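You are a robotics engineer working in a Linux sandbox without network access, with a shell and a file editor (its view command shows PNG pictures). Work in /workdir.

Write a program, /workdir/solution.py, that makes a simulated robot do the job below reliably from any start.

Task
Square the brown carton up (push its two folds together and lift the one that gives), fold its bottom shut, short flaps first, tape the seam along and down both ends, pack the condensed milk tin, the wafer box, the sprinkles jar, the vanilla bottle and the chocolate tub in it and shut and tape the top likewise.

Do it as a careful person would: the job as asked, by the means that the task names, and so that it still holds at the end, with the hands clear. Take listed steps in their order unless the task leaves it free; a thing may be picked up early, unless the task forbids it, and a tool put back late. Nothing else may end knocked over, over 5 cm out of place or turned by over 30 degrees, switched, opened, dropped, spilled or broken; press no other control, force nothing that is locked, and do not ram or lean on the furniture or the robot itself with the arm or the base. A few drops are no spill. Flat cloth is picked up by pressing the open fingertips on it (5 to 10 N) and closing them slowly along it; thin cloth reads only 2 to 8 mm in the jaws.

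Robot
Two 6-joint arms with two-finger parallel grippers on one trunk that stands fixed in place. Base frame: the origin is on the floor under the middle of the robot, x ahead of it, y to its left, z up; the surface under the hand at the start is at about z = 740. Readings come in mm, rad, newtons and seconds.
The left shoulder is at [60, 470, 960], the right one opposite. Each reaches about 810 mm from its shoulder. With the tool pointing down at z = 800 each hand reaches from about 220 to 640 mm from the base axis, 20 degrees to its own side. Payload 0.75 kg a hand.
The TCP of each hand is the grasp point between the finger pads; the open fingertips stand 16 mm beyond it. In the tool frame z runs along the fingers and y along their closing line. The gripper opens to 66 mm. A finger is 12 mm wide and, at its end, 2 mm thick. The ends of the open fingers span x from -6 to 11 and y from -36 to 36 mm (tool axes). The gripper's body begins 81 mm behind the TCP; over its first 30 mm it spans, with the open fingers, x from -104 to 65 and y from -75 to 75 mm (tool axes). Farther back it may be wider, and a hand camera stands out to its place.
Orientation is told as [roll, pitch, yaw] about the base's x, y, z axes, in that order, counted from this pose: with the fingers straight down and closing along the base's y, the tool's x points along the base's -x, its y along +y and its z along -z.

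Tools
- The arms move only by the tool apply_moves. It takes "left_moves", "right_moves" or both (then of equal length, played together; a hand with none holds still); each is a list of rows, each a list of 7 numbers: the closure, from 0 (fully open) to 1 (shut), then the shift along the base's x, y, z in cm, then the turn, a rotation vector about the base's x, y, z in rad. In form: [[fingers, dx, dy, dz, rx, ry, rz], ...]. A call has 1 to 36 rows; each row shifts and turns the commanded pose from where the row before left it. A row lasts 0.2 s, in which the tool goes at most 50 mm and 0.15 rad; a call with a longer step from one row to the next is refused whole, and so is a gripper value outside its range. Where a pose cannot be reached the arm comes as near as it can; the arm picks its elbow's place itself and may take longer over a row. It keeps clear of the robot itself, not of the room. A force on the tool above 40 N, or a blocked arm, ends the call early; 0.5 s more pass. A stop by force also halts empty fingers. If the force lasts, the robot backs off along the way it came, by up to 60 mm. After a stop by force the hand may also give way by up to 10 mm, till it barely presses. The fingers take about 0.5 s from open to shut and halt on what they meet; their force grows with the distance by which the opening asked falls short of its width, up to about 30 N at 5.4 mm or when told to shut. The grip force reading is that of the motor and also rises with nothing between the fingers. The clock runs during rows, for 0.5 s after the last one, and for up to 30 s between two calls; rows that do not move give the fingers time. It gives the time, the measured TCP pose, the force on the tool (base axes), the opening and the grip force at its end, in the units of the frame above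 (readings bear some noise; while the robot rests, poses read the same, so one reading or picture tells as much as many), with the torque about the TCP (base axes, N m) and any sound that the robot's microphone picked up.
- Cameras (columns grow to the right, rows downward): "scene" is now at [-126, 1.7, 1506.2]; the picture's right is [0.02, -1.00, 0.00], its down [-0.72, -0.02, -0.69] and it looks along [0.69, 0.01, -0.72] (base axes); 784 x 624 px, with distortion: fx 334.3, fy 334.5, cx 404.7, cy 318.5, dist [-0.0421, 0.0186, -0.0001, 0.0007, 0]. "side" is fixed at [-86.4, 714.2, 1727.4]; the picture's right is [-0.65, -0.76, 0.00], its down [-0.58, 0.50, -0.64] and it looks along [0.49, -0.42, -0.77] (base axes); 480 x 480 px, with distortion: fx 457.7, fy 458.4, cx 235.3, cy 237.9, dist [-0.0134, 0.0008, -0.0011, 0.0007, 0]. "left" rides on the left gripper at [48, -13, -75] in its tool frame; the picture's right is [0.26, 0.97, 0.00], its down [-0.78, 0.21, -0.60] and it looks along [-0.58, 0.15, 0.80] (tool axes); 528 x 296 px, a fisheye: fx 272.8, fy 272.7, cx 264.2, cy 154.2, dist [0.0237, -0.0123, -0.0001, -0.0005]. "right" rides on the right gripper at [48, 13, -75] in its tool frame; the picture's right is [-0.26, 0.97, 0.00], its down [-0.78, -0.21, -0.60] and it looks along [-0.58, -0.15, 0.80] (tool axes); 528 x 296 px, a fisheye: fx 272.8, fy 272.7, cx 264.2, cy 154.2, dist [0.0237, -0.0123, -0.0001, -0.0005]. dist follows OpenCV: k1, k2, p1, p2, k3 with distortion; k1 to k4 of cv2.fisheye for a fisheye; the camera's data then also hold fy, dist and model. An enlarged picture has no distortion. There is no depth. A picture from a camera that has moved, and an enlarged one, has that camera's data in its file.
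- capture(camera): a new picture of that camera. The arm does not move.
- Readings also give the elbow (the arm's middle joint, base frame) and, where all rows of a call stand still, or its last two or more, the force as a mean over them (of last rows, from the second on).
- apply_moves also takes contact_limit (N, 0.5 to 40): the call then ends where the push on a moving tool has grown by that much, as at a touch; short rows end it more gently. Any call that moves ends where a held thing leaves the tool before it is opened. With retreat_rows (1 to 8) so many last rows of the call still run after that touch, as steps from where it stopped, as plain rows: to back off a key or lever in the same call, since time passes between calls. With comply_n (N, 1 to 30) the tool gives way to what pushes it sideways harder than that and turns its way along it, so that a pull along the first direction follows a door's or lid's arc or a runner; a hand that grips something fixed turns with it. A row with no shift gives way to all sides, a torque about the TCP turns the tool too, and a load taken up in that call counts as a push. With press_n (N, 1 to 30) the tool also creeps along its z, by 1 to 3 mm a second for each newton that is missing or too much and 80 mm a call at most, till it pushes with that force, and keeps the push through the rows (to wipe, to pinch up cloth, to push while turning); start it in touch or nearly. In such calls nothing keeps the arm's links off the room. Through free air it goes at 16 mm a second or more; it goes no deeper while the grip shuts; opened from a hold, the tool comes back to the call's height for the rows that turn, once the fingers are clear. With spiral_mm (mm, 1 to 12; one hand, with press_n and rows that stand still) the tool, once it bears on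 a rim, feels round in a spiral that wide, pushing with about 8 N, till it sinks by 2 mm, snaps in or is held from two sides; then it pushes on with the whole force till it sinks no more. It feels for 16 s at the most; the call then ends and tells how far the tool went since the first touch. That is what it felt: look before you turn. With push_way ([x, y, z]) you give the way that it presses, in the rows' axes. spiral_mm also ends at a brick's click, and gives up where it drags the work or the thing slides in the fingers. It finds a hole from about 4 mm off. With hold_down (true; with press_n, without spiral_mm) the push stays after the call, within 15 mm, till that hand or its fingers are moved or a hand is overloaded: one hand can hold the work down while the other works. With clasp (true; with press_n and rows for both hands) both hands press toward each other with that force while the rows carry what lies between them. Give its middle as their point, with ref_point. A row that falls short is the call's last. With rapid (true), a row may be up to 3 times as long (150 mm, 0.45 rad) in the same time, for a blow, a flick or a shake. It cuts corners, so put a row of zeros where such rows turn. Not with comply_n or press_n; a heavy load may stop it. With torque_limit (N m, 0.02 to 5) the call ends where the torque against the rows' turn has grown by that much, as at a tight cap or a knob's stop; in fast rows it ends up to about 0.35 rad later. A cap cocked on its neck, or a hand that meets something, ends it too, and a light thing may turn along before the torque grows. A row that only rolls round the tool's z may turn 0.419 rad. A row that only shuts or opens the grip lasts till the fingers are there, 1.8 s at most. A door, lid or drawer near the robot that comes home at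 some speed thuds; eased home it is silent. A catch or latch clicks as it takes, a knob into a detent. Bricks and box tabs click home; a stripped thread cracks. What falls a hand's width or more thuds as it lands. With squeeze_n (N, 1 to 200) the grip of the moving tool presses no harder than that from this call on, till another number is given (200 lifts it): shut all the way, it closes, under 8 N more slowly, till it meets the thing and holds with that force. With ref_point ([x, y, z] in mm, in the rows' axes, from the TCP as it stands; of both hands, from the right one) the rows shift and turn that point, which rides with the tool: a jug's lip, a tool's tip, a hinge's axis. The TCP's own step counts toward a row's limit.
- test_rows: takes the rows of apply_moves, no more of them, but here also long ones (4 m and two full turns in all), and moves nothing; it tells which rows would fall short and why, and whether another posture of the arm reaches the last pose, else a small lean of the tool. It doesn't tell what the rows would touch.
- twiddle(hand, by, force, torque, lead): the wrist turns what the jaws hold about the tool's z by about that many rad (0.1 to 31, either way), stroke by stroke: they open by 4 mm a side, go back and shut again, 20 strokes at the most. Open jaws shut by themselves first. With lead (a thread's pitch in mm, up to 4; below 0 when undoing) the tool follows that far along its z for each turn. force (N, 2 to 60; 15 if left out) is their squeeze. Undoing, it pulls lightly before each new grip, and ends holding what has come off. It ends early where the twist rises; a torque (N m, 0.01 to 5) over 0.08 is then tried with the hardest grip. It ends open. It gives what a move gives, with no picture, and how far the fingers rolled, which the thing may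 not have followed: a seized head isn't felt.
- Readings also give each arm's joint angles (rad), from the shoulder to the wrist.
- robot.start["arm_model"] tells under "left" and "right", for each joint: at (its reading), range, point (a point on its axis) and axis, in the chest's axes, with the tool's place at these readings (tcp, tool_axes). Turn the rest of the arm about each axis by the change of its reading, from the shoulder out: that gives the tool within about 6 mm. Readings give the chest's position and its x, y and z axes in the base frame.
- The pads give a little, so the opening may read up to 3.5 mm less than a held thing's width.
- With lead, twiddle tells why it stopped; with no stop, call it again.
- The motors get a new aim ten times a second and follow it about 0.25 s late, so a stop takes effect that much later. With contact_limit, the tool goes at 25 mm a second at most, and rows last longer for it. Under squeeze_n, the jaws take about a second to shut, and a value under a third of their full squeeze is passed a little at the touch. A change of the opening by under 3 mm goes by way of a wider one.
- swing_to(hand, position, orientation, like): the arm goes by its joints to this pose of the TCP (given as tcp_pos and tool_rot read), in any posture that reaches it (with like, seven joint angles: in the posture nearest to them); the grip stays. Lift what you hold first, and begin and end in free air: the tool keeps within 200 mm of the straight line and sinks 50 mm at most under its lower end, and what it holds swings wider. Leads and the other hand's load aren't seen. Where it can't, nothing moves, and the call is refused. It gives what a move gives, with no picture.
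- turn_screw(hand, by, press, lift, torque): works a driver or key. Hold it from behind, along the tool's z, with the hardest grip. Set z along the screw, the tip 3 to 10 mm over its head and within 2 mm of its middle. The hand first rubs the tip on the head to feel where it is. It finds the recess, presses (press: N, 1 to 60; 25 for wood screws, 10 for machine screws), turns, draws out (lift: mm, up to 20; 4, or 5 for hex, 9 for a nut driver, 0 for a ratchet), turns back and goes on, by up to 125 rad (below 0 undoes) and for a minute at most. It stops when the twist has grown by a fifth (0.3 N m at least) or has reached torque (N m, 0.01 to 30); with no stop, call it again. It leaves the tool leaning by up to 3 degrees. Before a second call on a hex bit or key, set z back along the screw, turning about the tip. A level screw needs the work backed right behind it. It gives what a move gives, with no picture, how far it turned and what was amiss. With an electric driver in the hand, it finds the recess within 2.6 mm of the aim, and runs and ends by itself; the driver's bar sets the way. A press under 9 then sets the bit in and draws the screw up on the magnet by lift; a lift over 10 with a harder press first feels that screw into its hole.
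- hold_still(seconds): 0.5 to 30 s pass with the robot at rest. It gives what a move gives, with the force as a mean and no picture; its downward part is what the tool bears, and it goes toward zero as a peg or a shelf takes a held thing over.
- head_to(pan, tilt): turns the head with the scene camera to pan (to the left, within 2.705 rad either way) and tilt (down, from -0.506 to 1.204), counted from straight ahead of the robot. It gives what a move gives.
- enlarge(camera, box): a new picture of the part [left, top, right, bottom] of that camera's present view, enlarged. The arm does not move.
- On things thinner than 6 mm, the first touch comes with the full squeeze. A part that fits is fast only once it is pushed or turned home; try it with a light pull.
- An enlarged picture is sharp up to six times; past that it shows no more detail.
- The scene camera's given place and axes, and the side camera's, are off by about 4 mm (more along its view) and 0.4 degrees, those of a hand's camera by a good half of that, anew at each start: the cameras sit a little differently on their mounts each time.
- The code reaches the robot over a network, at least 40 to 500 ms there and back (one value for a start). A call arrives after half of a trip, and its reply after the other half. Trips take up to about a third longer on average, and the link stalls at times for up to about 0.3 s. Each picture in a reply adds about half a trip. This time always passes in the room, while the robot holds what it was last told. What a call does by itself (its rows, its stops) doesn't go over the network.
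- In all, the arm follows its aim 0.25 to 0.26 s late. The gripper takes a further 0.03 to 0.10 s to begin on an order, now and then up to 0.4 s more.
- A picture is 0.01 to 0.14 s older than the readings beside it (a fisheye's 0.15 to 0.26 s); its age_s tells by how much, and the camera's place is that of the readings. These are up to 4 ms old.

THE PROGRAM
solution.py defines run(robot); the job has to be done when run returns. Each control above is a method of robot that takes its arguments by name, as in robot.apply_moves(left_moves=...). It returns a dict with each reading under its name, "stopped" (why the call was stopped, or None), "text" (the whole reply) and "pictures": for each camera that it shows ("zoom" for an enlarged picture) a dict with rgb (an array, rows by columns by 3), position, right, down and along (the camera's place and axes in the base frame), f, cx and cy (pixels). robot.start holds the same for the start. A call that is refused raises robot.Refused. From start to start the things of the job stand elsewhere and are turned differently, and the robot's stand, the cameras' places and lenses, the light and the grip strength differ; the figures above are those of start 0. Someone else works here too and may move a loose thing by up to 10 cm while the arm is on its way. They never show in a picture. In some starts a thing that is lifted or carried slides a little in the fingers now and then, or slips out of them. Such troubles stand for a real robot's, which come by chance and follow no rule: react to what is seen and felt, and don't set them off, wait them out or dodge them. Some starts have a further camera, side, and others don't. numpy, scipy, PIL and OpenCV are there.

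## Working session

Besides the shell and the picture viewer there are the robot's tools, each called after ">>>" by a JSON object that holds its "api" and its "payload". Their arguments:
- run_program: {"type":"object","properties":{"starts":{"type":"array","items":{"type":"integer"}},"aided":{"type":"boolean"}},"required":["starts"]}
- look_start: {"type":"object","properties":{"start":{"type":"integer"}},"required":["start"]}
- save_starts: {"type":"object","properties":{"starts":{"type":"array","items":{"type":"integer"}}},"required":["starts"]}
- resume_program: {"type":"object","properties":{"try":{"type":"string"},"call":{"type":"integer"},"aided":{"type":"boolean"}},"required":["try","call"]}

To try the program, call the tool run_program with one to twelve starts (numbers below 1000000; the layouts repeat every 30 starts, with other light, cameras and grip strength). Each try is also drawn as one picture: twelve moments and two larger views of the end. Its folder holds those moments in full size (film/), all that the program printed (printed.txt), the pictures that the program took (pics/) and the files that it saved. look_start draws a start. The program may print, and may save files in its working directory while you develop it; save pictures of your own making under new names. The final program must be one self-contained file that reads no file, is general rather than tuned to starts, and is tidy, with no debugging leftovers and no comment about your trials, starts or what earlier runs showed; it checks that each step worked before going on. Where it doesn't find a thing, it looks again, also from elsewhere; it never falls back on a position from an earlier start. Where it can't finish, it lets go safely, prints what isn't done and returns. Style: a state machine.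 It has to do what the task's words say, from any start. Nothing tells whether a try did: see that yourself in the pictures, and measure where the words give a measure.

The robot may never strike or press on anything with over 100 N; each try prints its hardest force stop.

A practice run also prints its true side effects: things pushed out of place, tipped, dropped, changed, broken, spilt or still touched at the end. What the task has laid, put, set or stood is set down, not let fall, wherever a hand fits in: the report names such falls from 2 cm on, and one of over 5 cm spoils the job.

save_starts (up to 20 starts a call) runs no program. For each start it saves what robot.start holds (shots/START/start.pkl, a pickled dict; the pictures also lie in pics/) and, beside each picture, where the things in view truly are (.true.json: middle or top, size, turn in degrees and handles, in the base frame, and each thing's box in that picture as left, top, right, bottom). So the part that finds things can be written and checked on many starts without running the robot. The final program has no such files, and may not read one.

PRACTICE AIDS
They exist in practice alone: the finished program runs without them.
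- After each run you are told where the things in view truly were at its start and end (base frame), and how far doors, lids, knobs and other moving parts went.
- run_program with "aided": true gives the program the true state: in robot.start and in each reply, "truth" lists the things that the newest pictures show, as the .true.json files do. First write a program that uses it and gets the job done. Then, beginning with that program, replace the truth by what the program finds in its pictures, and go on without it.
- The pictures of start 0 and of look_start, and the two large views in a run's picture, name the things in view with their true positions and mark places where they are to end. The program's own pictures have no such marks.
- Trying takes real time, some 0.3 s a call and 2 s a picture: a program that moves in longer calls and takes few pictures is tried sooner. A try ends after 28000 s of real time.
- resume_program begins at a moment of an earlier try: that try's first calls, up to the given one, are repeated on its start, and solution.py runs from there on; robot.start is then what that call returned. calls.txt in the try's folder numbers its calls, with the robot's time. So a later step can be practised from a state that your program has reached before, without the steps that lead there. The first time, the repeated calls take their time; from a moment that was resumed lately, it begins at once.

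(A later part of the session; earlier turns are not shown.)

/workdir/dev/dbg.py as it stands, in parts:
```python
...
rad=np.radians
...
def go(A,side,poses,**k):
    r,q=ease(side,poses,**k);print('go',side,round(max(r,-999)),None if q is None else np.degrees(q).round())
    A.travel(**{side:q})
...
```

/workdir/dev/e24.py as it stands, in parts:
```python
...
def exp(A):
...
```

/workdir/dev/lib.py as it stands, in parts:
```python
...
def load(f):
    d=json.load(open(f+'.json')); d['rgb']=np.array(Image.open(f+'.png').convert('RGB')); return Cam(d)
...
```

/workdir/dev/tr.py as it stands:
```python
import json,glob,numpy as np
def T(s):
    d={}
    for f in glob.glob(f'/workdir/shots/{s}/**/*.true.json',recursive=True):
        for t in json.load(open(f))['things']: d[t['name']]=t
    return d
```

```bash
mkdir -p /workdir/src; cd /workdir/src
cat > p0.py <<'E'
"""Set up a flat carton, tape its bottom, pack five goods in it and tape its top.

Lengths are in mm and forces in N. Angles are in degrees, except those of the joints, which are in rad.
"""
import copy
import itertools
from collections import namedtuple

import cv2
import numpy as np
from scipy import ndimage
from scipy.optimize import least_squares
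from scipy.sparse.csgraph import dijkstra
from scipy.spatial.transform import Rotation

X, Y, Z = np.eye(3)
LEVEL = np.array([1.0, 1.0, 0.0])
TABLE = 740.0
SIDES = ('left', 'right')
OTHER = {'left': 'right', 'right': 'left'}
TOOL_DOWN = np.diag([-1.0, 1.0, -1.0])


class Trouble(Exception):
    """A step cannot be done as planned."""


# ---------------------------------------------------------------- geometry

def norm(v):
    return np.linalg.norm(v, axis=-1)


def unit(v):
    v = np.asarray(v, float)
    return v / norm(v)[..., None]


def turn(axis, angle):
    """The rotation about an axis by an angle, or one for each of many angles."""
    x, y, z = unit(axis)
    K = np.array([[0, -z, y], [z, 0, -x], [-y, x, 0]])
    angle = np.radians(angle)[..., None, None]
    return np.eye(3) + np.sin(angle) * K + (1 - np.cos(angle)) * (K @ K)


def heading(angle):
    return turn(Z, angle) @ X


def bearing(v):
    return np.degrees(np.arctan2(v[1], v[0]))


def wrap(angle, period=360):
    return (angle + period / 2) % period - period / 2


def cos(angle):
    return np.cos(np.radians(angle))


def sin(angle):
    return np.sin(np.radians(angle))


def rotvec(R):
    return Rotation.from_matrix(R).as_rotvec()


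def rotation(vector):
    return cv2.Rodrigues(np.asarray(vector, float))[0]


def lean(way, angle):
    """The direction that points down, leaning by an angle along a level way."""
    return unit(way * LEVEL) * sin(angle) - Z * cos(angle)


def tool_axes(z, x):
    z = unit(z)
    x = unit(x - z * (x @ z))
    return np.column_stack([x, np.cross(z, x), z])


def leaning(way, angle, roll=0):
    """Tool axes with the fingers leaning along a way; without roll the hand's camera trails."""
    return tool_axes(lean(way, angle), lean(way, angle - 90)) @ turn(Z, roll)


def blend(a, b, t):
    return a[0] + (b[0] - a[0]) * t, rotation(rotvec(b[1] @ a[1].T) * t) @ a[1]


def count(a, b, shift, angle):
    """Into how many steps the way from pose a to pose b must be cut."""
    return int(max(norm(b[0] - a[0]) / shift, np.degrees(norm(rotvec(b[1] @ a[1].T))) / angle)) + 1


class Solid:
    """A box, rounded about its third axis by a radius."""

    def __init__(self, centre, half, axes=None, radius=0.0):
        self.centre, self.half = np.array(centre, float), np.array(half, float)
        self.axes, self.radius = np.eye(3) if axes is None else axes, radius

    def distance(self, P):
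        d = np.abs((P - self.centre) @ self.axes) - self.half
        x, y, z = d[..., 0], d[..., 1], d[..., 2]
        flat = np.hypot(np.maximum(x, 0), np.maximum(y, 0)) + np.minimum(np.maximum(x, y), 0) - self.radius
        return np.hypot(np.maximum(flat, 0), np.maximum(z, 0)) + np.minimum(np.maximum(flat, z), 0)


class Balls:
    """A body made of balls."""

    def __init__(self, centres, radii):
        self.centres, self.radii = centres, radii

    def distance(self, P):
        square = (P * P).sum(-1)[..., None] - 2 * P @ self.centres.T + (self.centres ** 2).sum(-1)
        return (np.sqrt(np.maximum(square, 0)) - self.radii).min(-1)

    def clearance(self, solids):
        return np.min([(solid.distance(self.centres) - self.radii).min(-1) for solid in solids], axis=0)
E
cat > p1.py <<'E'


# ---------------------------------------------------------------- the arms

SHOULDER = {'left': np.array([60.0, 470.0, 960.0]), 'right': np.array([60.0, -470.0, 960.0])}
MIRROR = {'left': np.array([-1, 1, 1, -1, 1, -1.0]), 'right': np.ones(6)}
UPPER, FORE, HAND, CRANK = np.hypot(300, 60), 300.0, 200.0, np.arctan2(60, 300)
LOW = np.array([-3.054, -1.815, CRANK + 0.1, -3.054, -1.832, -3.054])
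HIGH = np.array([3.054, 1.221, 3.106, 3.054, 2.199, 3.054])

# How far each joint trails its command: by give (rad per N m) and by friction (rad, and rad per N m).
GIVE = np.array([0.0, 3.0, 1.7, 10.0, 6.0, 14.0]) * 1e-3
DRAG = np.array([3.0, 7.5, 7.0, 4.0, 5.0, 4.5]) * 1e-3
DRAG_BY_LOAD = np.array([0.0, 1.75, 0.7, 0.0, 0.0, 0.0]) * 1e-3

# The hand as balls (x, y, z, radius) in tool axes; a finger's y counts from its pad.
TIP = np.array([4.0, 0.0, 16.0])
PALM = np.array([[x, y, -88, 21] for x in (-16, 15) for y in (-58, -29, 0, 29, 58)]
                + [[-90, 0, -116, 30], [-52, 0, -112, 20], [0, 0, -135, 38], [0, 0, -190, 35]], float)
FINGER = np.array([[-11, 15, -48, 14], [16, 15, -48, 14], [-5, 10, -24, 9], [13, 10, -24, 9],
                   [0, 5, -6, 6], [10, 5, -6, 6], [2, 2, 8, 4], [8, 2, 8, 4], [5, 1, 14, 2]], float)
LENS = {'left': np.array([55.0, -14, -84, 14]), 'right': np.array([55.0, 14, -84, 14])}
TRUNK = [Solid([-115, 0, 640], [300, 700, 200])] + [Solid(SHOULDER[s] - 40 * Z, [0, 0, 90], radius=85) for s in SIDES]


def forward(side, q):
    """The tool's position and axes, the wrist and the elbow, for one posture or many."""
    q = np.moveaxis(np.degrees(q) * MIRROR[side], -1, 0)
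    R = turn(Z, q[0]) @ turn(Y, q[1])
    elbow = SHOULDER[side] + R @ [60, 0, 300]
    R = R @ turn(Y, q[2])
    wrist = elbow + FORE * R[..., 2]
    R = R @ turn(Z, q[3]) @ turn(Y, q[4]) @ turn(Z, q[5])
    return wrist + HAND * R[..., 2], R, wrist, elbow


def margin(q):
    return np.minimum(q - LOW, HIGH - q).min(-1)


def postures(side, p, R):
    """The elbow-up joint angles that put the tool in a pose."""
    w = p - HAND * R[:, 2] - SHOULDER[side]
    if norm(w) > UPPER + FORE - 1:
        return []
    bend = np.arccos((w @ w - UPPER ** 2 - FORE ** 2) / (2 * UPPER * FORE))
    tilt = np.arctan2(np.hypot(w[0], w[1]), w[2]) - np.arctan2(FORE * np.sin(bend), UPPER + FORE * np.cos(bend))
    arm = [np.arctan2(w[1], w[0]), tilt - CRANK, bend + CRANK]
    M = (turn(Z, bearing(w)) @ turn(Y, np.degrees(tilt + bend))).T @ R
    found = [np.array(arm + [np.arctan2(s * M[1, 2], s * M[0, 2]), s * np.arccos(np.clip(M[2, 2], -1, 1)),
                             np.arctan2(s * M[2, 1], -s * M[2, 0])]) * MIRROR[side] for s in (1, -1)]
    return [q for q in found if margin(q) > 0]


def posture(side, p, R, near):
    return min(postures(side, p, R), key=lambda q: np.abs(q - near).sum(), default=None)


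def torques(side, q, loads=()):
    """Joint torques (N m) from the arm's weight and from loads (point in tool axes, force)."""
    m = MIRROR[side]
    p, R, wrist, elbow = forward(side, q)
    shoulder, pitch, fore = SHOULDER[side], turn(Z, np.degrees(q[0] * m[0])) @ Y, unit(wrist - elbow)
    axes = np.array([Z, pitch, pitch, fore, turn(fore, np.degrees(q[3] * m[3])) @ pitch, R[:, 2]]) * m[:, None]
    points = np.array([shoulder, shoulder, elbow, wrist, wrist, wrist])
    forces = [(wrist + R @ [-10, 0, 90], -8.8 * Z, 6), ((wrist + elbow) / 2, -8.8 * Z, 3), (0.3 * shoulder + 0.7 * elbow, -7.8 * Z, 2)]
    tau = np.zeros(6)
    for point, force, n in forces + [(p + R @ point, force, 6) for point, force in loads]:
        tau[:n] += (np.cross(point - points[:n], force) * axes[:n]).sum(1) / 1000
    return tau


def hand_balls(side, opening):
    fingers = FINGER + [0, opening / 2, 0, 0]
    return np.vstack([PALM, LENS[side], fingers, fingers * [1, -1, 1, 1]])


def body(side, q, opening=66.0, held=()):
    """The hand, what it holds and the forearm as balls, for one posture or many."""
    p, R, wrist, elbow = forward(side, q)
    local = np.vstack([hand_balls(side, opening), *held])
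    hand = p[..., None, :] + local[:, :3] @ np.swapaxes(R, -1, -2)
    fore = wrist[..., None, :] + np.linspace(0.15, 1, 7)[:, None] * (elbow - wrist)[..., None, :]
    return Balls(np.concatenate([hand, fore], -2), np.r_[local[:, 3], [35] * 7])


def trace(side, poses, q):
    """The postures along a stroke that begins in posture q; None if the arm cannot follow it."""
    path = [q]
    for a, b in zip(poses, poses[1:]):
        n = count(a, b, 40, 14)
        for k in range(1, n + 1):
            q = posture(side, *blend(a, b, k / n), path[-1])
            if q is None or np.abs(q - path[-1]).max() > 1.0:
                return None
            path.append(q)
    return np.array(path)


def ease(side, poses, solids=(), opening=66.0, held=()):
    """The room in mm (a radian of joint travel counts as 100) that the best postures leave along a stroke, and those postures."""
    best = -np.inf, None
    for q in postures(side, *poses[0][:2]):
        path = trace(side, poses, q)
        if path is not None:
            room = min(100 * margin(path).min(), 100 * (np.abs(path[:, 4]).min() - 0.12),
                       body(side, path, opening, held).clearance(TRUNK + list(solids)).min())
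            if room > best[0]:
                best = room, path
            if room > 10:
                break
    return best


def placed(point, R, spot=TIP):
    """The tool pose that brings a spot of the hand to a point."""
    return point - R @ spot, R


class Arm:
    """One arm: its calibration, what it bears, its goal and the command that leads there."""

    def __init__(self, side):
        self.side = side
        self.offset = np.zeros(6)
        self.way = np.zeros(6)
        self.loads, self.held = [], []
        self.grip = 0.0
        self.q = self.command = None

    def steer(self, q):
        """The pose to command so that the soft joints come to stand at the true angles q."""
        self.way = np.clip(self.way + (q - self.q) / 0.004, -1, 1)
        tau = torques(self.side, q, self.loads)
        lag = GIVE * tau - self.way * (DRAG + DRAG_BY_LOAD * np.abs(tau))
        self.q = q
        return forward(self.side, q - self.offset - lag)[:2]

    def row(self, p, R, grip):
        """The row that takes the command to this pose."""
        shift, spin = np.round((p - self.command[0]) / 10, 2), np.round(rotvec(R @ self.command[1].T), 3)
        self.command, self.grip = (self.command[0] + 10 * shift, rotation(spin) @ self.command[1]), grip
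        return [float(grip), *shift.tolist(), *spin.tolist()]

    def press(self, force):
        """From the next move on, bear down with the fingertips."""
        self.loads = [(TIP, force * Z)] if force else []


class Arms:
    """Both arms, moved through true tool poses."""

    def __init__(self, robot):
        self.robot = robot
        self.last = robot.start
        self.heard = ''
        self.arm = {side: Arm(side) for side in SIDES}
        for side in SIDES:
            self.adopt(side)

    def __getitem__(self, side):
        return self.arm[side]

    def joints(self, side):
        return np.delete(self.last[side + '_joint angles'], 2) + self[side].offset

    def pose(self, side):
        return forward(side, self.joints(side))[:2]

    def goal(self, side):
        return forward(side, self[side].q)[:2]

    def opening(self, side):
        return self.last[side + '_opening']

    def body(self, side):
        return body(side, self.joints(side), self.opening(side), self[side].held)

    def adopt(self, side):
        """Take the measured pose for the commanded one."""
        R = Rotation.from_euler('xyz', self.last[side + '_tool_rot']).as_matrix() @ TOOL_DOWN
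        self[side].command, self[side].q = (np.array(self.last[side + '_tcp_pos'], float), R), self.joints(side)

    def swing(self, side, q):
        """Go to a posture by an absolute command, which the relative rows then count from."""
        arm = self[side]
        p, R = arm.steer(q)
        rpy = Rotation.from_matrix(R @ TOOL_DOWN).as_euler('xyz')
        try:
            self.last = self.robot.swing_to(hand=side, position=p.tolist(), orientation=rpy.tolist(),
                                            like=np.insert(q - arm.offset, 2, 0).tolist())
        except self.robot.Refused as refusal:
            raise Trouble(f'the {side} arm cannot take up its posture') from refusal
        arm.command = p, R

    def play(self, frames, rest=0, **options):
        """Run through frames, each a dict of (posture, closure) by side."""
        sides = list(frames[0])
        steps = [{s: (*self[s].command, self[s].grip) for s in sides}]
        for frame in frames:
            old, new = steps[-1], {s: (*self[s].steer(q), grip) for s, (q, grip) in frame.items()}
            n = max(count(old[s], new[s], 49, 8.4) for s in sides)
            steps += [{s: (*blend(old[s], new[s], (k + 1) / n), new[s][2]) for s in sides} for k in range(n)]
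        steps += [steps[-1]] * rest
        for first in range(1, len(steps), 36):
            rows = {s + '_moves': [self[s].row(*step[s]) for step in steps[first:first + 36]] for s in sides}
            self.last = self.robot.apply_moves(**rows, **options)
            lines = self.last['text'].split('\n')
            self.heard += ' '.join(line for line in lines if 'heard' in line)
            why = self.last['stopped'] or next((line for line in lines if 'out of reach' in line), None)
            if why:
                for s in SIDES if 'the measured one' in why else sides:
                    self.adopt(s)
                raise Trouble(why)

    def move(self, left=None, right=None, speed=150.0, spin=35.0, rest=0, **options):
        """Go straight through way points (position, axes[, closure]) of one hand or, in step, of both. None keeps a part as it is."""
        paths = {s: w if isinstance(w, list) else [w] for s, w in zip(SIDES, (left, right)) if w is not None}
        frames = [{s: (self[s].q, self[s].grip) for s in paths}]
        for i in range(max(map(len, paths.values()))):
            legs = {}
            for s, path in paths.items():
                a, w = forward(s, frames[-1][s][0]), path[min(i, len(path) - 1)]
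                b = a[0] if w[0] is None else np.asarray(w[0], float), a[1] if w[1] is None else w[1]
                legs[s] = a, b, w[2] if len(w) > 2 else frames[-1][s][1]
            n = max(count(a, b, 0.2 * speed, 0.2 * spin) for a, b, _ in legs.values())
            for k in range(1, n + 1):
                frames.append({s: (posture(s, *blend(a, b, k / n), frames[-1][s][0]), grip) for s, (a, b, grip) in legs.items()})
                for s in paths:
                    if frames[-1][s][0] is None or np.abs(frames[-1][s][0] - frames[-2][s][0]).max() > 2:
                        raise Trouble(f'the {s} hand cannot reach {np.round(legs[s][1][0])}')
        self.play(frames[1:], rest, **options)

    def shift(self, left=None, right=None, **options):
        self.move(**{s: (self.goal(s)[0] + by, None) for s, by in zip(SIDES, (left, right)) if by is not None}, **options)

    def route(self, side, start, goal, solids, safe=22.0):
        """Postures between which the arm can go straight in joint space without touching anything."""
        held = self[side].held
        nodes = [start, goal]
        for q in (start, goal):
            p, R = forward(side, q)[:2]
            inward = unit((SHOULDER[side] - p) * LEVEL)
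            for step in (50 * Z, 130 * Z + 30 * inward, -60 * R[:, 2], 100 * Z - 100 * R[:, 2], 150 * Z + 150 * inward):
                nodes.append(posture(side, p + step, R, q))
        spread = np.random.default_rng(0).uniform(-1, 1, (60, 6)) * [0.6, 0.5, 0.5, 0.4, 0.5, 0.5] - [0, 0.4, 0, 0, 0, 0]
        nodes = np.array([q for q in nodes + list(np.linspace(start, goal, 60) + spread) if q is not None and (margin(q) > 0 or q is start)])
        centres = body(side, nodes, 66, held).centres[:, ::4]
        length = norm(centres[:, None] - centres).max(-1) + 40 * norm(nodes[:, None] - nodes) + 30
        opening = max(self.opening(side), 66 * (1 - self[side].grip))

        def room(path):
            balls = body(side, path, opening, held)
            return np.array([balls.clearance([solid]) for solid in solids]), balls.centres[:, ::4]

        def clear(path):
            have, where = room(path)
            allowed = [at_ends[:, k, None] - 2 + 0.1 * np.maximum(norm(where - centres[k]).max(-1) - 30, 0) for k in (0, 1)]
            return (have >= np.minimum(np.minimum(*allowed), safe)).all(0)

        at_ends = room(nodes[:2])[0]
        length[:, ~clear(nodes)] = np.inf
        checked = set()
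        for _ in range(400):
            before = dijkstra(length, indices=0, return_predecessors=True)[1]
            if before[1] < 0:
                break
            way = [1]
            while way[0]:
                way.insert(0, before[way[0]])
            for i, j in zip(way, way[1:]):
                if (i, j) not in checked and not clear(np.linspace(nodes[i], nodes[j], int(length[i, j] / 15))).all():
                    length[i, j] = length[j, i] = np.inf
                    break
                checked.add((i, j))
            else:
                return nodes[way]
        raise Trouble(f'the {side} arm finds no free way')

    def travel(self, side, goal, solids, grip=None, speed=260.0):
        """Take one arm to a posture through free air."""
        arm = self[side]
        way = self.route(side, arm.q, goal, TRUNK + list(solids) + [self.body(OTHER[side])])
        track = []
        for a, b in zip(way, way[1:]):
            n = max(count(forward(side, a), forward(side, b), 0.17 * speed, 7.4), int(np.abs(b - a).max() / 0.2) + 1)
            track += list(np.linspace(a, b, n + 1)[1:])
        grip = arm.grip if grip is None else grip
        grips = [max(grip, arm.grip)] * (len(track) - 1) + [grip]
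        self.play([{side: frame} for frame in zip(track, grips)])
        if np.abs(self.joints(side) - goal).max() > 0.5:
            self.swing(side, goal)
E
cat > p2.py <<'E'


# ---------------------------------------------------------------- the things

LONG, SHORT, WALL, FLAP, BOARD = 200.0, 150.0, 111.0, 75.0, 3.5
NEAR, FAR, BACK, FRONT = range(4)


class Carton:
    """The carton. Its axes are a along the long walls, b across them and c toward the end that is being shut.

    The corner is the angle between its walls. A flap's angle counts inward from the plane of its wall."""

    def __init__(self, centre, axes, corner=90.0, flaps=(0, 0, 0, 0), far_flaps=0.0):
        self.centre, self.axes, self.corner = np.array(centre, float), axes, corner
        self.flaps, self.far_flaps = np.array(flaps, float), far_flaps
        self.a, self.b, self.c = axes.T
        self.yaw = bearing(self.a)

    @classmethod
    def lying(cls, x, y, yaw, corner=2.0):
        a = heading(yaw)
        return cls([x, y, TABLE + BOARD + SHORT / 2 * sin(corner)], np.column_stack([a, Z, np.cross(a, Z)]), corner)

    @classmethod
    def standing(cls, x, y, yaw, upright, corner=90.0, flaps=(0, 0, 0, 0)):
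        """Upright on its shut bottom, or bottom up on its open top flaps."""
        foot = BOARD / 2 if upright else FLAP + 1
        return cls([x, y, TABLE + foot + WALL / 2], turn(Z, yaw), corner, flaps, 90.0 * upright)

    def at(self, a, b, c):
        """A point, counted from the middle of the rim."""
        return self.centre + self.axes @ [a, b, c + WALL / 2]

    def wall(self, k):
        """The middle of a wall's board, its outward normal, its direction and its half length."""
        across = self.a * cos(self.corner) + self.b * sin(self.corner)
        sign = 1 if k in (FAR, BACK) else -1
        if k in (NEAR, FAR):
            out = sign * np.cross(across, self.c)
            return self.centre + sign * LONG / 2 * self.a + BOARD / 2 * out, out, across, SHORT / 2
        return self.centre + sign * (SHORT / 2 * across + BOARD / 2 * self.b), sign * self.b, self.a, LONG / 2

    def flap(self, k, angle, radius, off=0.0, along=0.0, end=1):
        """The point of a flap at a radius from its crease, so far outside the middle of its board."""
        middle, out, way, _ = self.wall(k)
        up = end * self.c
        crease = middle + (WALL / 2 - BOARD * (k in (NEAR, FAR))) * up + along * way
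        return crease + radius * (cos(angle) * up - sin(angle) * out) + off * (cos(angle) * out + sin(angle) * up)

    def solids(self):
        """The four walls, the four flaps at the end in hand and the four at the other end; the third axis of each is its normal."""
        walls, flaps = [], {1: [], -1: []}
        for k in range(4):
            middle, out, way, half = self.wall(k)
            height = WALL / 2 - BOARD * (k in (NEAR, FAR))
            walls.append(Solid(middle, [half, height, BOARD / 2], np.column_stack([way, self.c, out])))
            for end, angle in ((1, self.flaps[k]), (-1, self.far_flaps)):
                centre = self.flap(k, angle, FLAP / 2, end=end)
                axes = [way] + [self.flap(k, angle, FLAP / 2 + r, 1 - r, end=end) - centre for r in (1, 0)]
                flaps[end].append(Solid(centre, [half - 3, FLAP / 2, BOARD / 2], np.column_stack(axes)))
        return walls + flaps[1] + flaps[-1]
E
cd /workdir; python3 - <<'E'
exec(open('dev/tr.py').read())
for n,t in T(0).items():
    if 'flap' in n or 'wall' in n or 'basin' in n: print({k:v for k,v in t.items() if k not in('box','foot_top_z')})
E
python3 - <<'E'
import pickle,glob
d=pickle.load(open(glob.glob('/workdir/runs/005*/cal.pkl')[0],'rb'))
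T={}
for x in d:
    for t in x['truth'] or []: T[t['name']]=t
for n,t in T.items():
    if 'carton' not in n: print(n,t.get('centre'),t.get('size'),t.get('foot_top_z'))
print({k:v for k,v in d[0]['pic'].items() if k!='rgb'},d[0]['pic']['rgb'].shape,d[3]['pic']['rgb'].shape,d[10]['pic']['rgb'].shape)
E
```

```text
{'name': 'brown carton left bottom flap', 'centre': [405.0, -12.0, 748.0], 'handles': [[374.0, -33.0, 749.0]], 'moves': 'turns', 'axis': [-0.08, -1.0, 0.03], 'pivot': [443.0, -15.0, 748.0], 'now': 0.0, 'shut_open': [90.0, 0.0]}
{'name': 'brown carton front bottom flap', 'centre': [399.0, -37.0, 742.0], 'handles': [[372.0, -2.0, 742.0]], 'moves': 'turns', 'axis': [0.08, 1.0, 0.0], 'pivot': [438.0, -40.0, 742.0], 'now': 0.0, 'shut_open': [90.0, 0.0]}
{'name': 'brown carton back bottom flap', 'centre': [388.0, -186.0, 751.0], 'handles': [[356.0, -216.0, 751.0]], 'moves': 'turns', 'axis': [-0.08, -1.0, 0.0], 'pivot': [426.0, -189.0, 751.0], 'now': 0.0, 'shut_open': [90.0, 0.0]}
{'name': 'brown carton left wall', 'centre': [495.0, -19.0, 748.0], 'moves': 'turns', 'axis': [-1.0, 0.08, 0.0], 'pivot': [489.0, -94.0, 749.0], 'now': 2.0, 'shut_open': [90.0, 0.0]}
{'name': 'brown carton back wall', 'centre': [481.0, -193.0, 751.0], 'moves': 'turns', 'axis': [-1.0, 0.08, 0.0], 'pivot': [473.0, -293.0, 749.0], 'now': 178.0, 'shut_open': [90.0, 0.0]}
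{'name': 'brown carton left top flap', 'centre': [585.0, -26.0, 748.0], 'handles': [[614.0, -28.0, 748.0]], 'moves': 'turns', 'axis': [0.08, 1.0, -0.03], 'pivot': [547.0, -23.0, 748.0], 'now': 0.0, 'shut_open': [90.0, 0.0]}
{'name': 'brown carton front top flap', 'centre': [587.0, -51.0, 742.0], 'handles': [[616.0, -54.0, 742.0]], 'moves': 'turns', 'axis': [-0.08, -1.0, 0.0], 'pivot': [548.0, -48.0, 742.0], 'now': 0.0, 'shut_open': [90.0, 0.0]}
{'name': 'brown carton back top flap', 'centre': [575.0, -201.0, 751.0], 'handles': [[605.0, -203.0, 751.0]], 'moves': 'turns', 'axis': [0.08, 1.0, 0.0], 'pivot': [537.0, -198.0, 751.0], 'now': 0.0, 'shut_open': [90.0, 0.0]}
{'name': 'yellow pudding basin', 'centre': [465.0, 510.0, 776.0], 'size': [144.0, 144.0, 72.0], 'yaw': -90.0, 'tilt': 0}
condensed milk tin [359.0, 205.0, 773.0] [54.0, 54.0, 66.0] [740.0, 806.0]
wafer box [442.0, 154.0, 780.0] [70.0, 36.0, 80.0] [740.0, 820.0]
sprinkles jar [618.0, 144.0, 777.0] [44.0, 44.0, 75.0] [740.0, 815.0]
vanilla bottle [548.0, 143.0, 781.0] [34.0, 34.0, 82.0] [740.0, 822.0]
chocolate tub [643.0, 233.0, 767.0] [47.0, 47.0, 54.0] [740.0, 794.0]
plunger [330.0, -814.0, 780.0] [43.0, 43.0, 72.0] [744.0, 816.0]
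push pop tube [401.0, -622.0, 777.0] [50.0, 50.0, 74.0] [740.0, 814.0]
push pop lid [311.0, -536.0, 749.0] [57.0, 57.0, 18.0] [740.0, 758.0]
yellow pudding basin [465.0, 510.0, 776.0] [144.0, 144.0, 72.0] [740.0, 812.0]
avocado cube [332.0, 364.0, 756.0] [25.0, 30.0, 24.0] [744.0, 768.0]
green tape gun [445.0, -399.0, 769.0] [307.0, 125.0, 58.0] [740.0, 798.0]
coil spring [423.0, 276.0, 762.0] [15.0, 15.0, 20.0] [752.0, 772.0]
lock knob [477.0, 276.0, 761.0] [24.0, 24.0, 18.0] [752.0, 770.0]
crank paddle [460.0, 356.0, 800.0] [100.0, 83.0, 97.0] [750.0, 851.0]
avocado wedge [332.0, 306.0, 756.0] [25.0, 50.0, 24.0] [744.0, 768.0]
blue tasting dish [332.0, 335.0, 744.0] [126.0, 70.0, 9.0] [740.0, 749.0]
oak peg board [450.0, 328.0, 757.0] [150.0, 100.0, 34.0] [740.0, 774.0]
{'position': array([-126. ,    1.7, 1506.2]), 'right': array([ 0.0209, -0.9998,  0.    ]), 'down': array([-0.7236, -0.0151, -0.69  ]), 'along': array([ 0.6899,  0.0144, -0.7238]), 'f': 1498.6, 'cx': 1074.4, 'cy': 547.9, 'age_s': 0.116} (630, 784, 3) (630, 784, 3) (528, 528, 3)
```

```bash
cd /workdir/src
cat >> p2.py <<'E'


class Gun:
    """The tape gun, told by its roller and its axes: x from the handle to the roller, y toward the roll, z along the roller."""

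    ROLL, ROLL_RADIUS, HALF_WIDTH = np.array([-104.5, 60.0, 0.0]), 53.0, 29.0
    HANDLE = np.array([-190.0, 34.0, 0.0])
    WEIGHT_AT = np.array([-125.0, 45.0, 0.0])
    BALLS = np.array([[0, 5, 0, 32], [-50, 20, 0, 36], [-104.5, 60, 0, 58], [-235, 34, 0, 20], [-280, 34, 0, 20]], float)

    def __init__(self, x, y, yaw):
        self.roller, self.yaw, self.axes = np.array([x, y, TABLE + self.HALF_WIDTH]), yaw, turn(Z, yaw)

    def at(self, point):
        return self.roller + np.asarray(point) @ self.axes.T

    def solids(self):
        return [Solid(self.at(self.ROLL), [0, 0, self.HALF_WIDTH], radius=self.ROLL_RADIUS),
                Solid(self.at([-30, 10, 0]), [42, 22, self.HALF_WIDTH], self.axes),
                Solid(self.at([-215, 34, 0]), [80, 11, 17], self.axes)]

    @staticmethod
    def hold(angle):
        """Tool axes on the handle, in the gun's axes, with the hand leaning over the tail."""
        return turn(Y, -angle) @ TOOL_DOWN @ turn(Z, 180)


# Half sizes of the flat sides, radius, height, width where it is gripped, and its place (a, b) in the carton.
Kind = namedtuple('Kind', 'half radius height width slot')
GOODS = {
    'condensed milk tin': Kind((0, 0), 27.0, 66.0, 54.0, (-63, 5)),
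    'wafer box': Kind((35, 18), 0.0, 80.0, 36.0, (54, 30)),
    'sprinkles jar': Kind((0, 0), 22.0, 75.0, 44.0, (-10, 44)),
    'vanilla bottle': Kind((0, 0), 17.0, 82.0, 20.0, (72, -38)),
    'chocolate tub': Kind((0, 0), 23.5, 54.0, 47.0, (2, -38)),
}


class Good:
    """One of the things to pack, told by its centre and its axes."""

    def __init__(self, name, centre, axes):
        self.name, self.kind, self.centre, self.axes = name, GOODS[name], np.array(centre, float), axes
        self.yaw = bearing(axes[:, 0])

    @classmethod
    def standing(cls, name, x, y, yaw=0.0, floor=TABLE):
        return cls(name, [x, y, floor + GOODS[name].height / 2], turn(Z, yaw))

    def solid(self):
        return Solid(self.centre, [*self.kind.half, self.kind.height / 2], self.axes, self.kind.radius)
E
cat > p4.py <<'E'


# ---------------------------------------------------------------- strokes

def lying_point(carton, u, v, z):
    """A point over the table, from the middle of a lying carton's lowest wall: u toward its right fold and v toward its top."""
    return (carton.centre + (u - SHORT / 2 * cos(carton.corner)) * carton.a - v * carton.c) * LEVEL + (TABLE + z) * Z


def squaring_strokes(carton):
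    """For each hand the way down beside its fold, the push, the arc that opens the carton, the arc back and the way off."""
    edge = np.array([0.0, 0.0, 16.0])

    def left(u, z, tilt=21):
        return placed(lying_point(carton, u, -40, z), tool_axes(lean(carton.a, tilt) - 0.15 * carton.c, -carton.a), edge)

    def right(u, z):
        return placed(lying_point(carton, u, -40, z), tool_axes(lean(-carton.a, 21) - 0.3 * carton.c, carton.a), edge)

    def arc(corner):
        slide, push = np.interp(corner, [20, 80], [0, 60]), np.interp(corner, [8, 25, 50], [14, 4, 1])
        radius, tilt = SHORT - np.interp(corner, [20, 50], [0, 1.5]), np.interp(corner, [40, 90], [21, 45])
        return (left(slide - LONG / 2 + push - BOARD * sin(corner), 1.5 + 10 * sin(tilt), tilt),
                right(slide + LONG / 2 + radius * cos(corner) - push, BOARD + radius * sin(corner)))

    phases = {
        'down': [(left(-110, 70), right(258, 80)), (left(-109, 15), right(257, 20)), (left(-107, 4.5), right(256, 10))],
        'push': [(left(-86, 4.5), right(236, 10))] + [arc(corner) for corner in (3, 6, 9, 12)],
        'open': [arc(corner) for corner in range(16, 97, 4)],
        'ease': [arc(corner) for corner in range(88, 39, -8)],
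        'off': [(left(-70, 70, 30), right(262, 130)), (left(-100, 200, 30), right(275, 200))],
    }
    return {name: dict(zip(SIDES, map(list, zip(*poses)))) for name, poses in phases.items()}


def finger(point, R, toward):
    """The pose of the open hand that brings to a point the tip of the finger on one side."""
    return (*placed(point, R, [5, np.sign(R[:, 1] @ toward) * 33, 16]), 0)


def flipping_strokes(carton, target):
    """For each hand the ways to clasp the end walls, lift, roll the carton over, set it down and let go."""
    middle, yaw = (carton.centre + target.centre) / 2 * LEVEL + [-15, 50, 950], -65

    def clasp(side, centre, carton_yaw, roll, pitch, push):
        sign = 1 if side == 'left' else -1
        line = heading(carton_yaw if side == 'left' else yaw)
        R = turn(line, roll) @ tool_axes(sign * line, -sign * Z)
        upper = np.sign(R[2, 1]) if pitch else 0
        point = centre - sign * heading(carton_yaw) * (LONG / 2 + BOARD - push) + 33 * abs(upper) * Z
        return (*placed(point, turn(np.cross(Z, sign * line), pitch) @ R, [5, 33 * upper, 16]), 0)

    start, end = carton.centre - 12.5 * Z, target.centre + 12.5 * Z
    phases = {
        'down': [(start + 110 * Z, carton.yaw, -90, 40, -30), (start, carton.yaw, -90, 40, -20)],
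        'clasp': [(start, carton.yaw, -90, 40, 10)],
        'lift': [(start + 50 * Z, (carton.yaw + yaw) / 2, -90, 30, 10), (middle, yaw, -90, 0, 10)],
        'roll': [(middle, yaw, roll, 0, 10) for roll in range(-60, 91, 30)],
        'lower': [(end + 90 * Z, (target.yaw + yaw) / 2, 90, 30, 10), (end + 25 * Z, target.yaw, 90, 40, 10), (end, target.yaw, 90, 40, 10)],
        'loose': [(end, target.yaw, 90, 40, -20)],
        'off': [(end + 90 * Z, target.yaw, 90, 40, -35)],
    }
    return {name: {side: [clasp(side, *key) for key in keys] for side in SIDES} for name, keys in phases.items()}


def taping_pose(carton, a, c, slant):
    """The tool pose that holds the gun's roller at a point beside the seam, the handle slanting ahead of upright."""
    x = -Z * cos(slant) + carton.a * sin(slant)
    axes = np.column_stack([x, np.cross(-carton.b, x), -carton.b])
    return carton.at(a, -3, c) + axes @ (Gun.HANDLE + [-6.5, 6, 0]), axes @ Gun.hold(52)


def tip_on_flap(carton, k, R, angle, radius, off, along=0.0):
    return placed(carton.flap(k, angle, radius, off, along), R)


def spreading_stroke(carton, k, R, along):
    """With shut fingers, from inside the carton, bend a flap outward so far that it stays out of the way."""
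    edge = [(0, 120, -32), (0, 50, -30)] + [(angle, 52, np.interp(angle, [-70, -15], [-2, -16])) for angle in range(-15, -131, -15)]
    return [tip_on_flap(carton, k, R, *key, along) for key in edge + [(-130, 52, -2), (-90, 52, -14), (-60, 70, -40)]]


def raising_stroke(carton, k, R, along, to):
    """With shut fingers, from under its edge, bring a spread flap up."""
    rest = carton.flaps[k]
    keys = [(rest, 125, -50), (rest, 110, 20), (rest, 62, 22)]
    keys += [(angle, 60, np.interp(angle, [-60, 0], [16, 3])) for angle in np.linspace(rest + 15, to, 7)] + [(0, 62, 35), (0, 120, 45)]
    return [tip_on_flap(carton, k, R, *key, along) for key in keys]
E
cd ..; cat > dev/L.py <<'E'
import os,sys,glob,json,pickle,time
for _f in sorted(glob.glob('/workdir/src/p*.py')): exec(compile(open(_f).read(),_f,'exec'))
from PIL import Image
np.set_printoptions(precision=1,suppress=True,linewidth=200)
def deg(q): return np.degrees(q).round().astype(int)
def show(side,poses,**k):
    r,P=ease(side,poses,**k)
    if P is None: return 'none'
    P=deg(P);return f'{r:.0f} '+' '.join(f'{a}..{b}' for a,b in zip(P.min(0),P.max(0)))
E
cat > /tmp/t.py <<'E'
exec(open('/workdir/dev/L.py').read())
B0=Carton.standing(405,-160,-45,False);B=Carton.standing(405,-160,-45,True,flaps=[-69]*4)
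gun=Gun(591.6,-431.9+20,7);S=gun.solids()+[Solid([500,0,700],[300,900,40]),Solid([760,0,850],[80,900,110])]
F=flipping_strokes(B0,B)
for s in SIDES: print(s,show(s,sum((F[k][s] for k in F),[]),solids=S))
def key(side,st):
    q=ease(side,st)[1][0];Q=[q]
    for a,b in zip(st,st[1:]): Q.append(trace(side,[a,b],Q[-1])[-1])
    return body(side,np.array(Q),0)
for name,f,tl in(('spread',lambda k,R,al:spreading_stroke(B,k,R,al),(15,25,35,45)),('raise',lambda k,R,al:raising_stroke(B,k,R,al,25),(35,45))):
  for ks,als in(((NEAR,FAR),(0,)),((BACK,FRONT),(-60,-30))):
    for al in als:
        C={}
        for s,k in zip(SIDES,ks):
            C[s]=[]
            for d in(0,-20,20,-40,40,-60,60):
                for t in tl:
                    for roll in(0,90,-90,180):
                        st=f(k,leaning(turn(Z,d)@-B.wall(k)[1],t,roll),al);r=ease(s,st,S,0)[0]
                        if r>12: C[s].append((d,t,roll,round(r),key(s,st)))
        out=[]
        for l in C['left']:
            for r in C['right']:
                if abs(r[0])>20: continue
                g=(norm(l[4].centres[::2,:,None]-r[4].centres[::2,None])-l[4].radii[:,None]-r[4].radii).min()
                out.append((min(g,l[3],r[3],30)-.1*(abs(l[0])+abs(r[0])+l[1]+r[1]),l[:4],r[:4],round(g)))
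        print(name,ks,al,[o[1:] for o in sorted(out,reverse=True)[:3]])
E
time python3 /tmp/t.py
```

```text
left none
right 4 5..10 35..48 66..92 46..80 79..101 -41..159
spread (0, 1) 0 [((0, 35, 0, 35), (0, 15, 180, 48), 83), ((0, 35, 0, 35), (0, 15, 90, 47), 68), ((0, 35, 0, 35), (0, 25, 180, 37), 100)]
spread (2, 3) -60 [((40, 35, 180, 34), (0, 15, 90, 35), 47), ((40, 35, 180, 34), (0, 15, -90, 36), 45), ((40, 45, 180, 37), (0, 15, 90, 35), 61)]
spread (2, 3) -30 [((60, 35, 180, 32), (0, 15, 90, 35), 33), ((60, 45, 180, 37), (0, 15, 90, 35), 51), ((60, 45, 180, 37), (0, 15, 0, 36), 36)]
raise (0, 1) 0 [((0, 35, 180, 35), (-20, 45, -90, 25), 181), ((0, 35, 90, 38), (-20, 45, -90, 25), 179), ((0, 35, 0, 38), (-20, 45, -90, 25), 164)]
raise (2, 3) -60 [((40, 35, 180, 39), (-20, 35, 180, 31), 122), ((40, 35, 180, 39), (-20, 35, 90, 30), 117), ((40, 35, 180, 39), (-20, 35, 0, 31), 115)]
raise (2, 3) -30 [((40, 45, 180, 29), (-20, 45, 0, 29), 131), ((60, 35, 180, 39), (-20, 45, 0, 29), 104), ((60, 35, 90, 39), (-20, 45, 0, 29), 83)]
real	0m4.934s
user	0m4.845s
sys	0m0.172s
```

```bash
cd /workdir; cat > /tmp/t.py <<'E'
exec(open('/workdir/dev/L.py').read())
import inspect,re
src=open('/workdir/src/p4.py').read();src=src[src.index('def flipping_strokes'):src.index('def taping_pose')]
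gun=Gun(591.6,-431.9+20,7);S=gun.solids()+[Solid([500,0,700],[300,900,40]),Solid([760,0,850],[80,900,110])]
B0=Carton.standing(405,-160,-45,False);B=Carton.standing(405,-160,-45,True,flaps=[-69]*4)
for sg in('-sign * Z','sign * Z'):
  for hy in(-65,-55,-75):
    exec(src.replace('-sign * Z',sg).replace(', -65',f', {hy}'))
    F=flipping_strokes(B0,B)
    for s in SIDES: print(sg,hy,s,show(s,sum((F[k][s] for k in F),[]),solids=S))
exec(src);F=flipping_strokes(B0,B)
for s in SIDES:
  for k in F: print(s,k,show(s,F[k][s],solids=S))
E
time python3 /tmp/t.py
```

```text
-sign * Z -65 left none
-sign * Z -65 right 4 5..10 35..48 66..92 46..80 79..101 -41..159
-sign * Z -55 left none
-sign * Z -55 right 3 6..12 42..54 52..75 43..77 88..109 -38..157
-sign * Z -75 left none
-sign * Z -75 right 3 4..9 28..43 77..106 49..85 70..94 -48..161
sign * Z -65 left none
sign * Z -65 right 3 5..10 36..47 62..92 -134..-100 -101..-78 -43..160
sign * Z -55 left none
sign * Z -55 right none
sign * Z -75 left none
sign * Z -75 right 3 4..9 30..42 74..106 -131..-95 -94..-69 -50..162
left down 25 72..73 16..28 96..101 101..133 -29..-21 -28..7
left clasp 24 71..71 32..32 94..94 109..109 -21..-21 -3..-3
left lift 7 56..65 25..28 101..118 -11..51 -56..-11 44..96
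left roll 74 56..57 27..27 118..119 -11..-9 -56..-56 -85..66
left lower 10 66..72 27..39 93..101 -129..-78 13..21 5..46
left loose -1 74..74 35..35 100..100 -95..-95 22..22 24..24
left off 30 75..75 22..22 102..102 -67..-67 24..24 -5..-5
right down 28 5..6 35..41 66..76 46..47 86..98 147..159
right clasp 50 9..9 38..38 82..82 48..48 82..82 146..146
right lift 43 6..10 35..40 85..92 55..80 90..101 137..145
right roll 27 10..10 41..42 89..91 80..80 101..101 -41..107
right lower 9 6..9 38..45 80..82 48..55 79..90 -37..-35
right loose 4 6..6 48..48 74..74 47..47 83..83 -36..-36
right off 21 5..5 42..42 67..67 46..46 92..92 -27..-27
real	0m0.335s
user	0m0.495s
sys	0m0.040s
```

```bash
cd /workdir; python3 - <<'E'
import re
s=open('src/p4.py').read()
s=s.replace("""turn(np.cross(Z, sign * line), pitch) @ R""","""turn(np.cross(Z, sign * line), pitch * (22 if side == 'left' else 45)) @ R""")
a=s.index("        'down': [(start + 110");b=s.index("    return {name: {side: [clasp")
s=s[:a]+s[a:b].replace("90, 40,","90, 1,").replace("90, 30,","90, 0.75,")+s[b:]
open('src/p4.py','w').write(s)
E
cat > /tmp/t.py <<'E'
exec(open('/workdir/dev/L.py').read())
for x,y,yaw in((405,-160,-45),(405,-128,-45),(405,-175,-45),(390,-160,-38),(420,-160,-52),(420,-150,-38),(390,-175,-52)):
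    gun=Gun(591.6,-431.9+y+160,7);S=gun.solids()+[Solid([500,0,700],[300,900,40]),Solid([760,0,850],[80,900,110])]
    B0=Carton.standing(x,y,yaw,False);B=Carton.standing(405,y,-45,True,flaps=[-69]*4)
    F=flipping_strokes(B0,B)
    for s in SIDES: print(x,y,yaw,s,show(s,sum((F[k][s] for k in F),[]),solids=S))
B=Carton.standing(405,-160,-45,True)
K=[(140,20,-30),(140,-62,-30),(96,-62,-30),(96,-14,-30),(105,16,-25),(0,7,0),(-100,7,5),(-120,-4,58),(-103,-62,58),(-106,-62,32),(-150,-60,32),(-150,60,20)]
for up in(0,1):
  for yaw in(-52,-45,-38):
    B=Carton.standing(405,-160,yaw,up);print(up,yaw,show('right',[taping_pose(B,*k) for k in K]))
for y in(-110,-150,-185):
    F=squaring_strokes(Carton.lying(430,y,-92))
    for s in SIDES: print(y,s,show(s,sum((F[k][s] for k in F),[])))
E
time python3 /tmp/t.py
```

```text
405 -160 -45 left -8 56..76 18..45 98..119 -11..71 -56..-29 -129..96
405 -160 -45 right 17 6..10 34..46 65..92 42..80 76..101 -41..160
405 -128 -45 left -8 52..75 14..41 106..125 -15..65 -60..-29 -123..97
405 -128 -45 right 17 9..14 34..47 64..90 43..83 75..99 -40..163
405 -175 -45 left -8 57..77 21..46 94..116 -10..74 -55..-29 -132..96
405 -175 -45 right 17 4..8 33..46 66..92 41..79 77..103 -42..159
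390 -160 -38 left -14 57..82 22..45 96..120 -10..85 -57..-32 -129..96
390 -160 -38 right 17 6..11 32..46 66..94 42..80 76..101 -43..161
420 -160 -52 left -8 55..76 17..45 98..118 -13..57 -56..-19 -129..97
420 -160 -52 right 17 5..10 34..46 65..89 42..80 76..102 -40..160
420 -150 -38 left -8 54..77 21..44 97..120 -14..82 -57..-32 -127..97
420 -150 -38 right 16 7..11 36..46 53..89 42..81 76..101 -40..166
390 -175 -52 left -8 58..77 17..46 94..117 -9..60 -55..-22 -132..95
390 -175 -52 right 17 3..8 27..46 68..94 41..79 77..102 -43..155
0 -52 47 -6..90 -4..42 47..90 -65..49 57..99 -46..41
0 -45 55 -3..93 -4..32 48..90 -65..48 57..92 -46..41
0 -38 none
1 -52 43 -6..90 -4..46 57..103 -64..54 43..93 -57..51
1 -45 49 -3..93 -3..38 64..103 -66..52 43..87 -56..52
1 -38 46 -1..96 -5..44 45..107 -70..49 43..89 -55..55
-110 left 23 44..49 17..44 92..98 16..94 20..45 -137..-59
-110 right 5 19..40 -10..22 117..136 7..96 10..42 -162..-57
-150 left 24 47..52 22..47 82..90 13..86 20..46 -125..-52
-150 right 10 11..35 -12..20 122..139 12..95 13..44 -168..-66
-185 left 24 50..54 27..51 73..82 10..75 21..48 -112..-47
-185 right 15 3..29 -13..19 126..140 -163..-87 -47..-15 9..105
real	0m0.430s
user	0m0.601s
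sys	0m0.032s
```

```bash
cd /workdir; sed -i 's/(22 if side/(28 if side/' src/p4.py
cat >> src/p4.py <<'E'


def sliding_strokes(carton, target, solids):
    """The places a flat carton passes on its way to a target, and the stroke of each hand that presses on it and drags it there."""
    def places(bulge):
        return [Carton.lying(*(carton.centre + t * (target.centre - carton.centre) + bulge * sin(180 * t))[:2],
                             carton.yaw + t * (target.yaw - carton.yaw)) for t in np.linspace(0, 1, 5)]

    def room(way):
        return min(solid.distance(outline(place)).min() for solid in solids for place in way[1:-1])

    way = max((places(np.array([x, y, 0])) for x in (0, -20) for y in (0, 15, 30)), key=lambda way: min(room(way), 8))
    spots = {'left': [(u, v, tilt) for tilt in (15, 22, 30, 38) for u, v in ((-60, 0), (-75, -40), (-75, -95))],
             'right': [(u, v, tilt) for tilt in (10, 20) for u, v in ((95, 0), (95, 40), (130, 0))]}
    strokes = {}
    for side in SIDES:
        for u, v, tilt in spots[side]:
            points = [lying_point(place, u, v, 10 if side == 'left' else 13) for place in way]
            R = leaning(points[0] - SHOULDER[side], tilt)
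            R = tool_axes(R[:, 2], -X) if side == 'right' else R
            strokes[side] = [placed(point, R) for point in [points[0] + 100 * Z, points[0] + 18 * Z] + points + [points[-1] + 100 * Z]]
            if ease(side, strokes[side])[0] > 15:
                break
    return way, strokes


def outline(carton):
    """Points all over a flat carton."""
    return np.array([lying_point(carton, u, v, 6) for u in np.linspace(-100, 250, 15) for v in np.linspace(-130, 130, 11)])


# The TCP and the tool axes in a good's own axes, and the turn of the hand with which it comes onto the good.
Grip = namedtuple('Grip', 'point axes skew tilt')


def grips(good, tilts, skews=((0, 0),)):
    point = (good.kind.height / 2 - 11) * Z
    ways = range(0, 360, 15) if good.kind.radius else (0, 180)
    for (swivel, cant), tilt, way, roll in itertools.product(skews, tilts, ways, (0, 180)):
        if tilt or not roll:
            yield Grip(point, leaning(heading(way), tilt, roll), turn(Z, swivel) @ turn(X, cant), tilt)


def grip_pose(good, grip):
    return good.centre + good.axes @ grip.point, good.axes @ grip.axes


def taking_stroke(good, grip):
    p, R = grip_pose(good, grip)
    coming = good.axes @ grip.skew @ grip.axes
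    return [(p - 50 * coming[:, 2] + 10 * Z, coming), (p, coming), (p + 20 * Z - 3 * coming[:, 2], coming)]


def setting_stroke(good, grip, height=60):
    p, R = grip_pose(good, grip)
    return [(p + height * Z, R), (p + 15 * Z, R), (p, R)]


def held_balls(good, grip):
    """A gripped good as balls in tool axes."""
    kind = good.kind
    radius = kind.radius or kind.half[1]
    centres = np.array([[x * (kind.half[0] - kind.half[1]), 0, z * (kind.height / 2 - radius + 4)] for x in (-1, 1) for z in (-1, 0, 1)])
    return np.column_stack([(centres - grip.point) @ grip.axes, np.full(len(centres), radius + 2)])


def hand_room(side, pose, solids, opening):
    local = hand_balls(side, opening)
    return Balls(pose[0] + local[:, :3] @ pose[1].T, local[:, 3]).clearance(solids)


def gap(good, solids):
    """The least distance of a standing good's sides from solids."""
    around = heading(np.arange(7.5, 360, 15))
    rim = around * good.kind.radius + np.clip(1.7 * around, -1, 1) * [*good.kind.half, 0]
    points = good.centre + rim @ good.axes.T
    return min([solid.distance(points).min() for solid in solids], default=np.inf)
E
cat > /tmp/t.py <<'E'
exec(open('/workdir/dev/L.py').read())
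from scipy.optimize import minimize
B=Carton.standing(0,0,0,True,flaps=[-66]*4);S=B.solids()[:8];N=list(GOODS)
def best(g,others,tilt,yaw=None,verbose=False):
    out=[]
    loc=hand_balls('right',g.kind.width+8)
    G=list(grips(g,[tilt]));P=np.array([(lambda p,R:p+loc[:,:3]@R.T)(*grip_pose(g,k)) for k in G])
    r=Balls(P,loc[:,3]).clearance(S+others)
    return r.max()
def score(x,tilt,order,v=False):
    G={n:Good.standing(n,x[2*i],x[2*i+1],x[10] if i==1 else 0,747) for i,n in enumerate(N)};out=[];done=[]
    for i in order:
        g=G[N[i]];out+=[best(g,done,tilt),gap(g,S[:4]+done)];done.append(g.solid())
    if v:print(np.round(x),np.round(out))
    return np.log(np.exp(-np.array(out)/1.5).sum())*1.5
rng=np.random.default_rng(0)
x0=np.r_[np.ravel([GOODS[n].slot for n in N]),90.]
for order in([0,1,2,3,4],[4,0,2,1,3]):
  for x in [x0,np.array([-60,-20,55,25,-50,42,72,-38,8,-25,0.]),np.array([-60,0,0,35,60,-35,72,38,0,-35,0.])]:
    s=score(x,10,order)
    for it in range(700):
        y=x+rng.normal(size=11)*(rng.random(11)<.35)*(7 if it<400 else 2.5);t=score(y,10,order)
        if t<s:x,s=y,t
    print(order,round(-s,1));score(x,10,order,True)
E
time python3 /tmp/t.py
```

```text
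[0, 1, 2, 3, 4] 3.9
[-65.   1.  49.  28. -18.  34.  72. -33.  -6. -44.  75.] [14.  8.  7.  8.  6.  8.  7. 10.  6.  8.]
[0, 1, 2, 3, 4] 3.3
[-65.  -6.  56.  19. -39.  47.  69. -31.  -2. -16.   3.] [ 9.  8.  8.  8.  8.  6.  6. 14.  5.  6.]
[0, 1, 2, 3, 4] -1.5
[-67.  -3.  37.  26.  44. -18.  90.   2. -12. -20.  -7.] [12.  7.  3. 26.  5.  3.  0. -0.  1.  7.]
[4, 0, 2, 1, 3] 8.7
[-59.  -4.  41.  25. -22.  43.  47. -41.  -5. -35.  87.] [19. 16. 11. 12. 12. 10. 12. 14. 13. 12.]
[4, 0, 2, 1, 3] 9.6
[-60.  -2.  51.  11. -17.  42.  47. -43.  -8. -37.   2.] [18. 15. 13. 13. 12. 11. 15. 13. 14. 15.]
[4, 0, 2, 1, 3] 8.1
[-63.  -0.  -2.  21.  67.  -7.  52.  44. -15. -40. -43.] [15. 12. 15. 10. 13. 12. 12. 12. 10. 14.]
real	1m28.397s
user	1m28.556s
sys	0m0.028s
```

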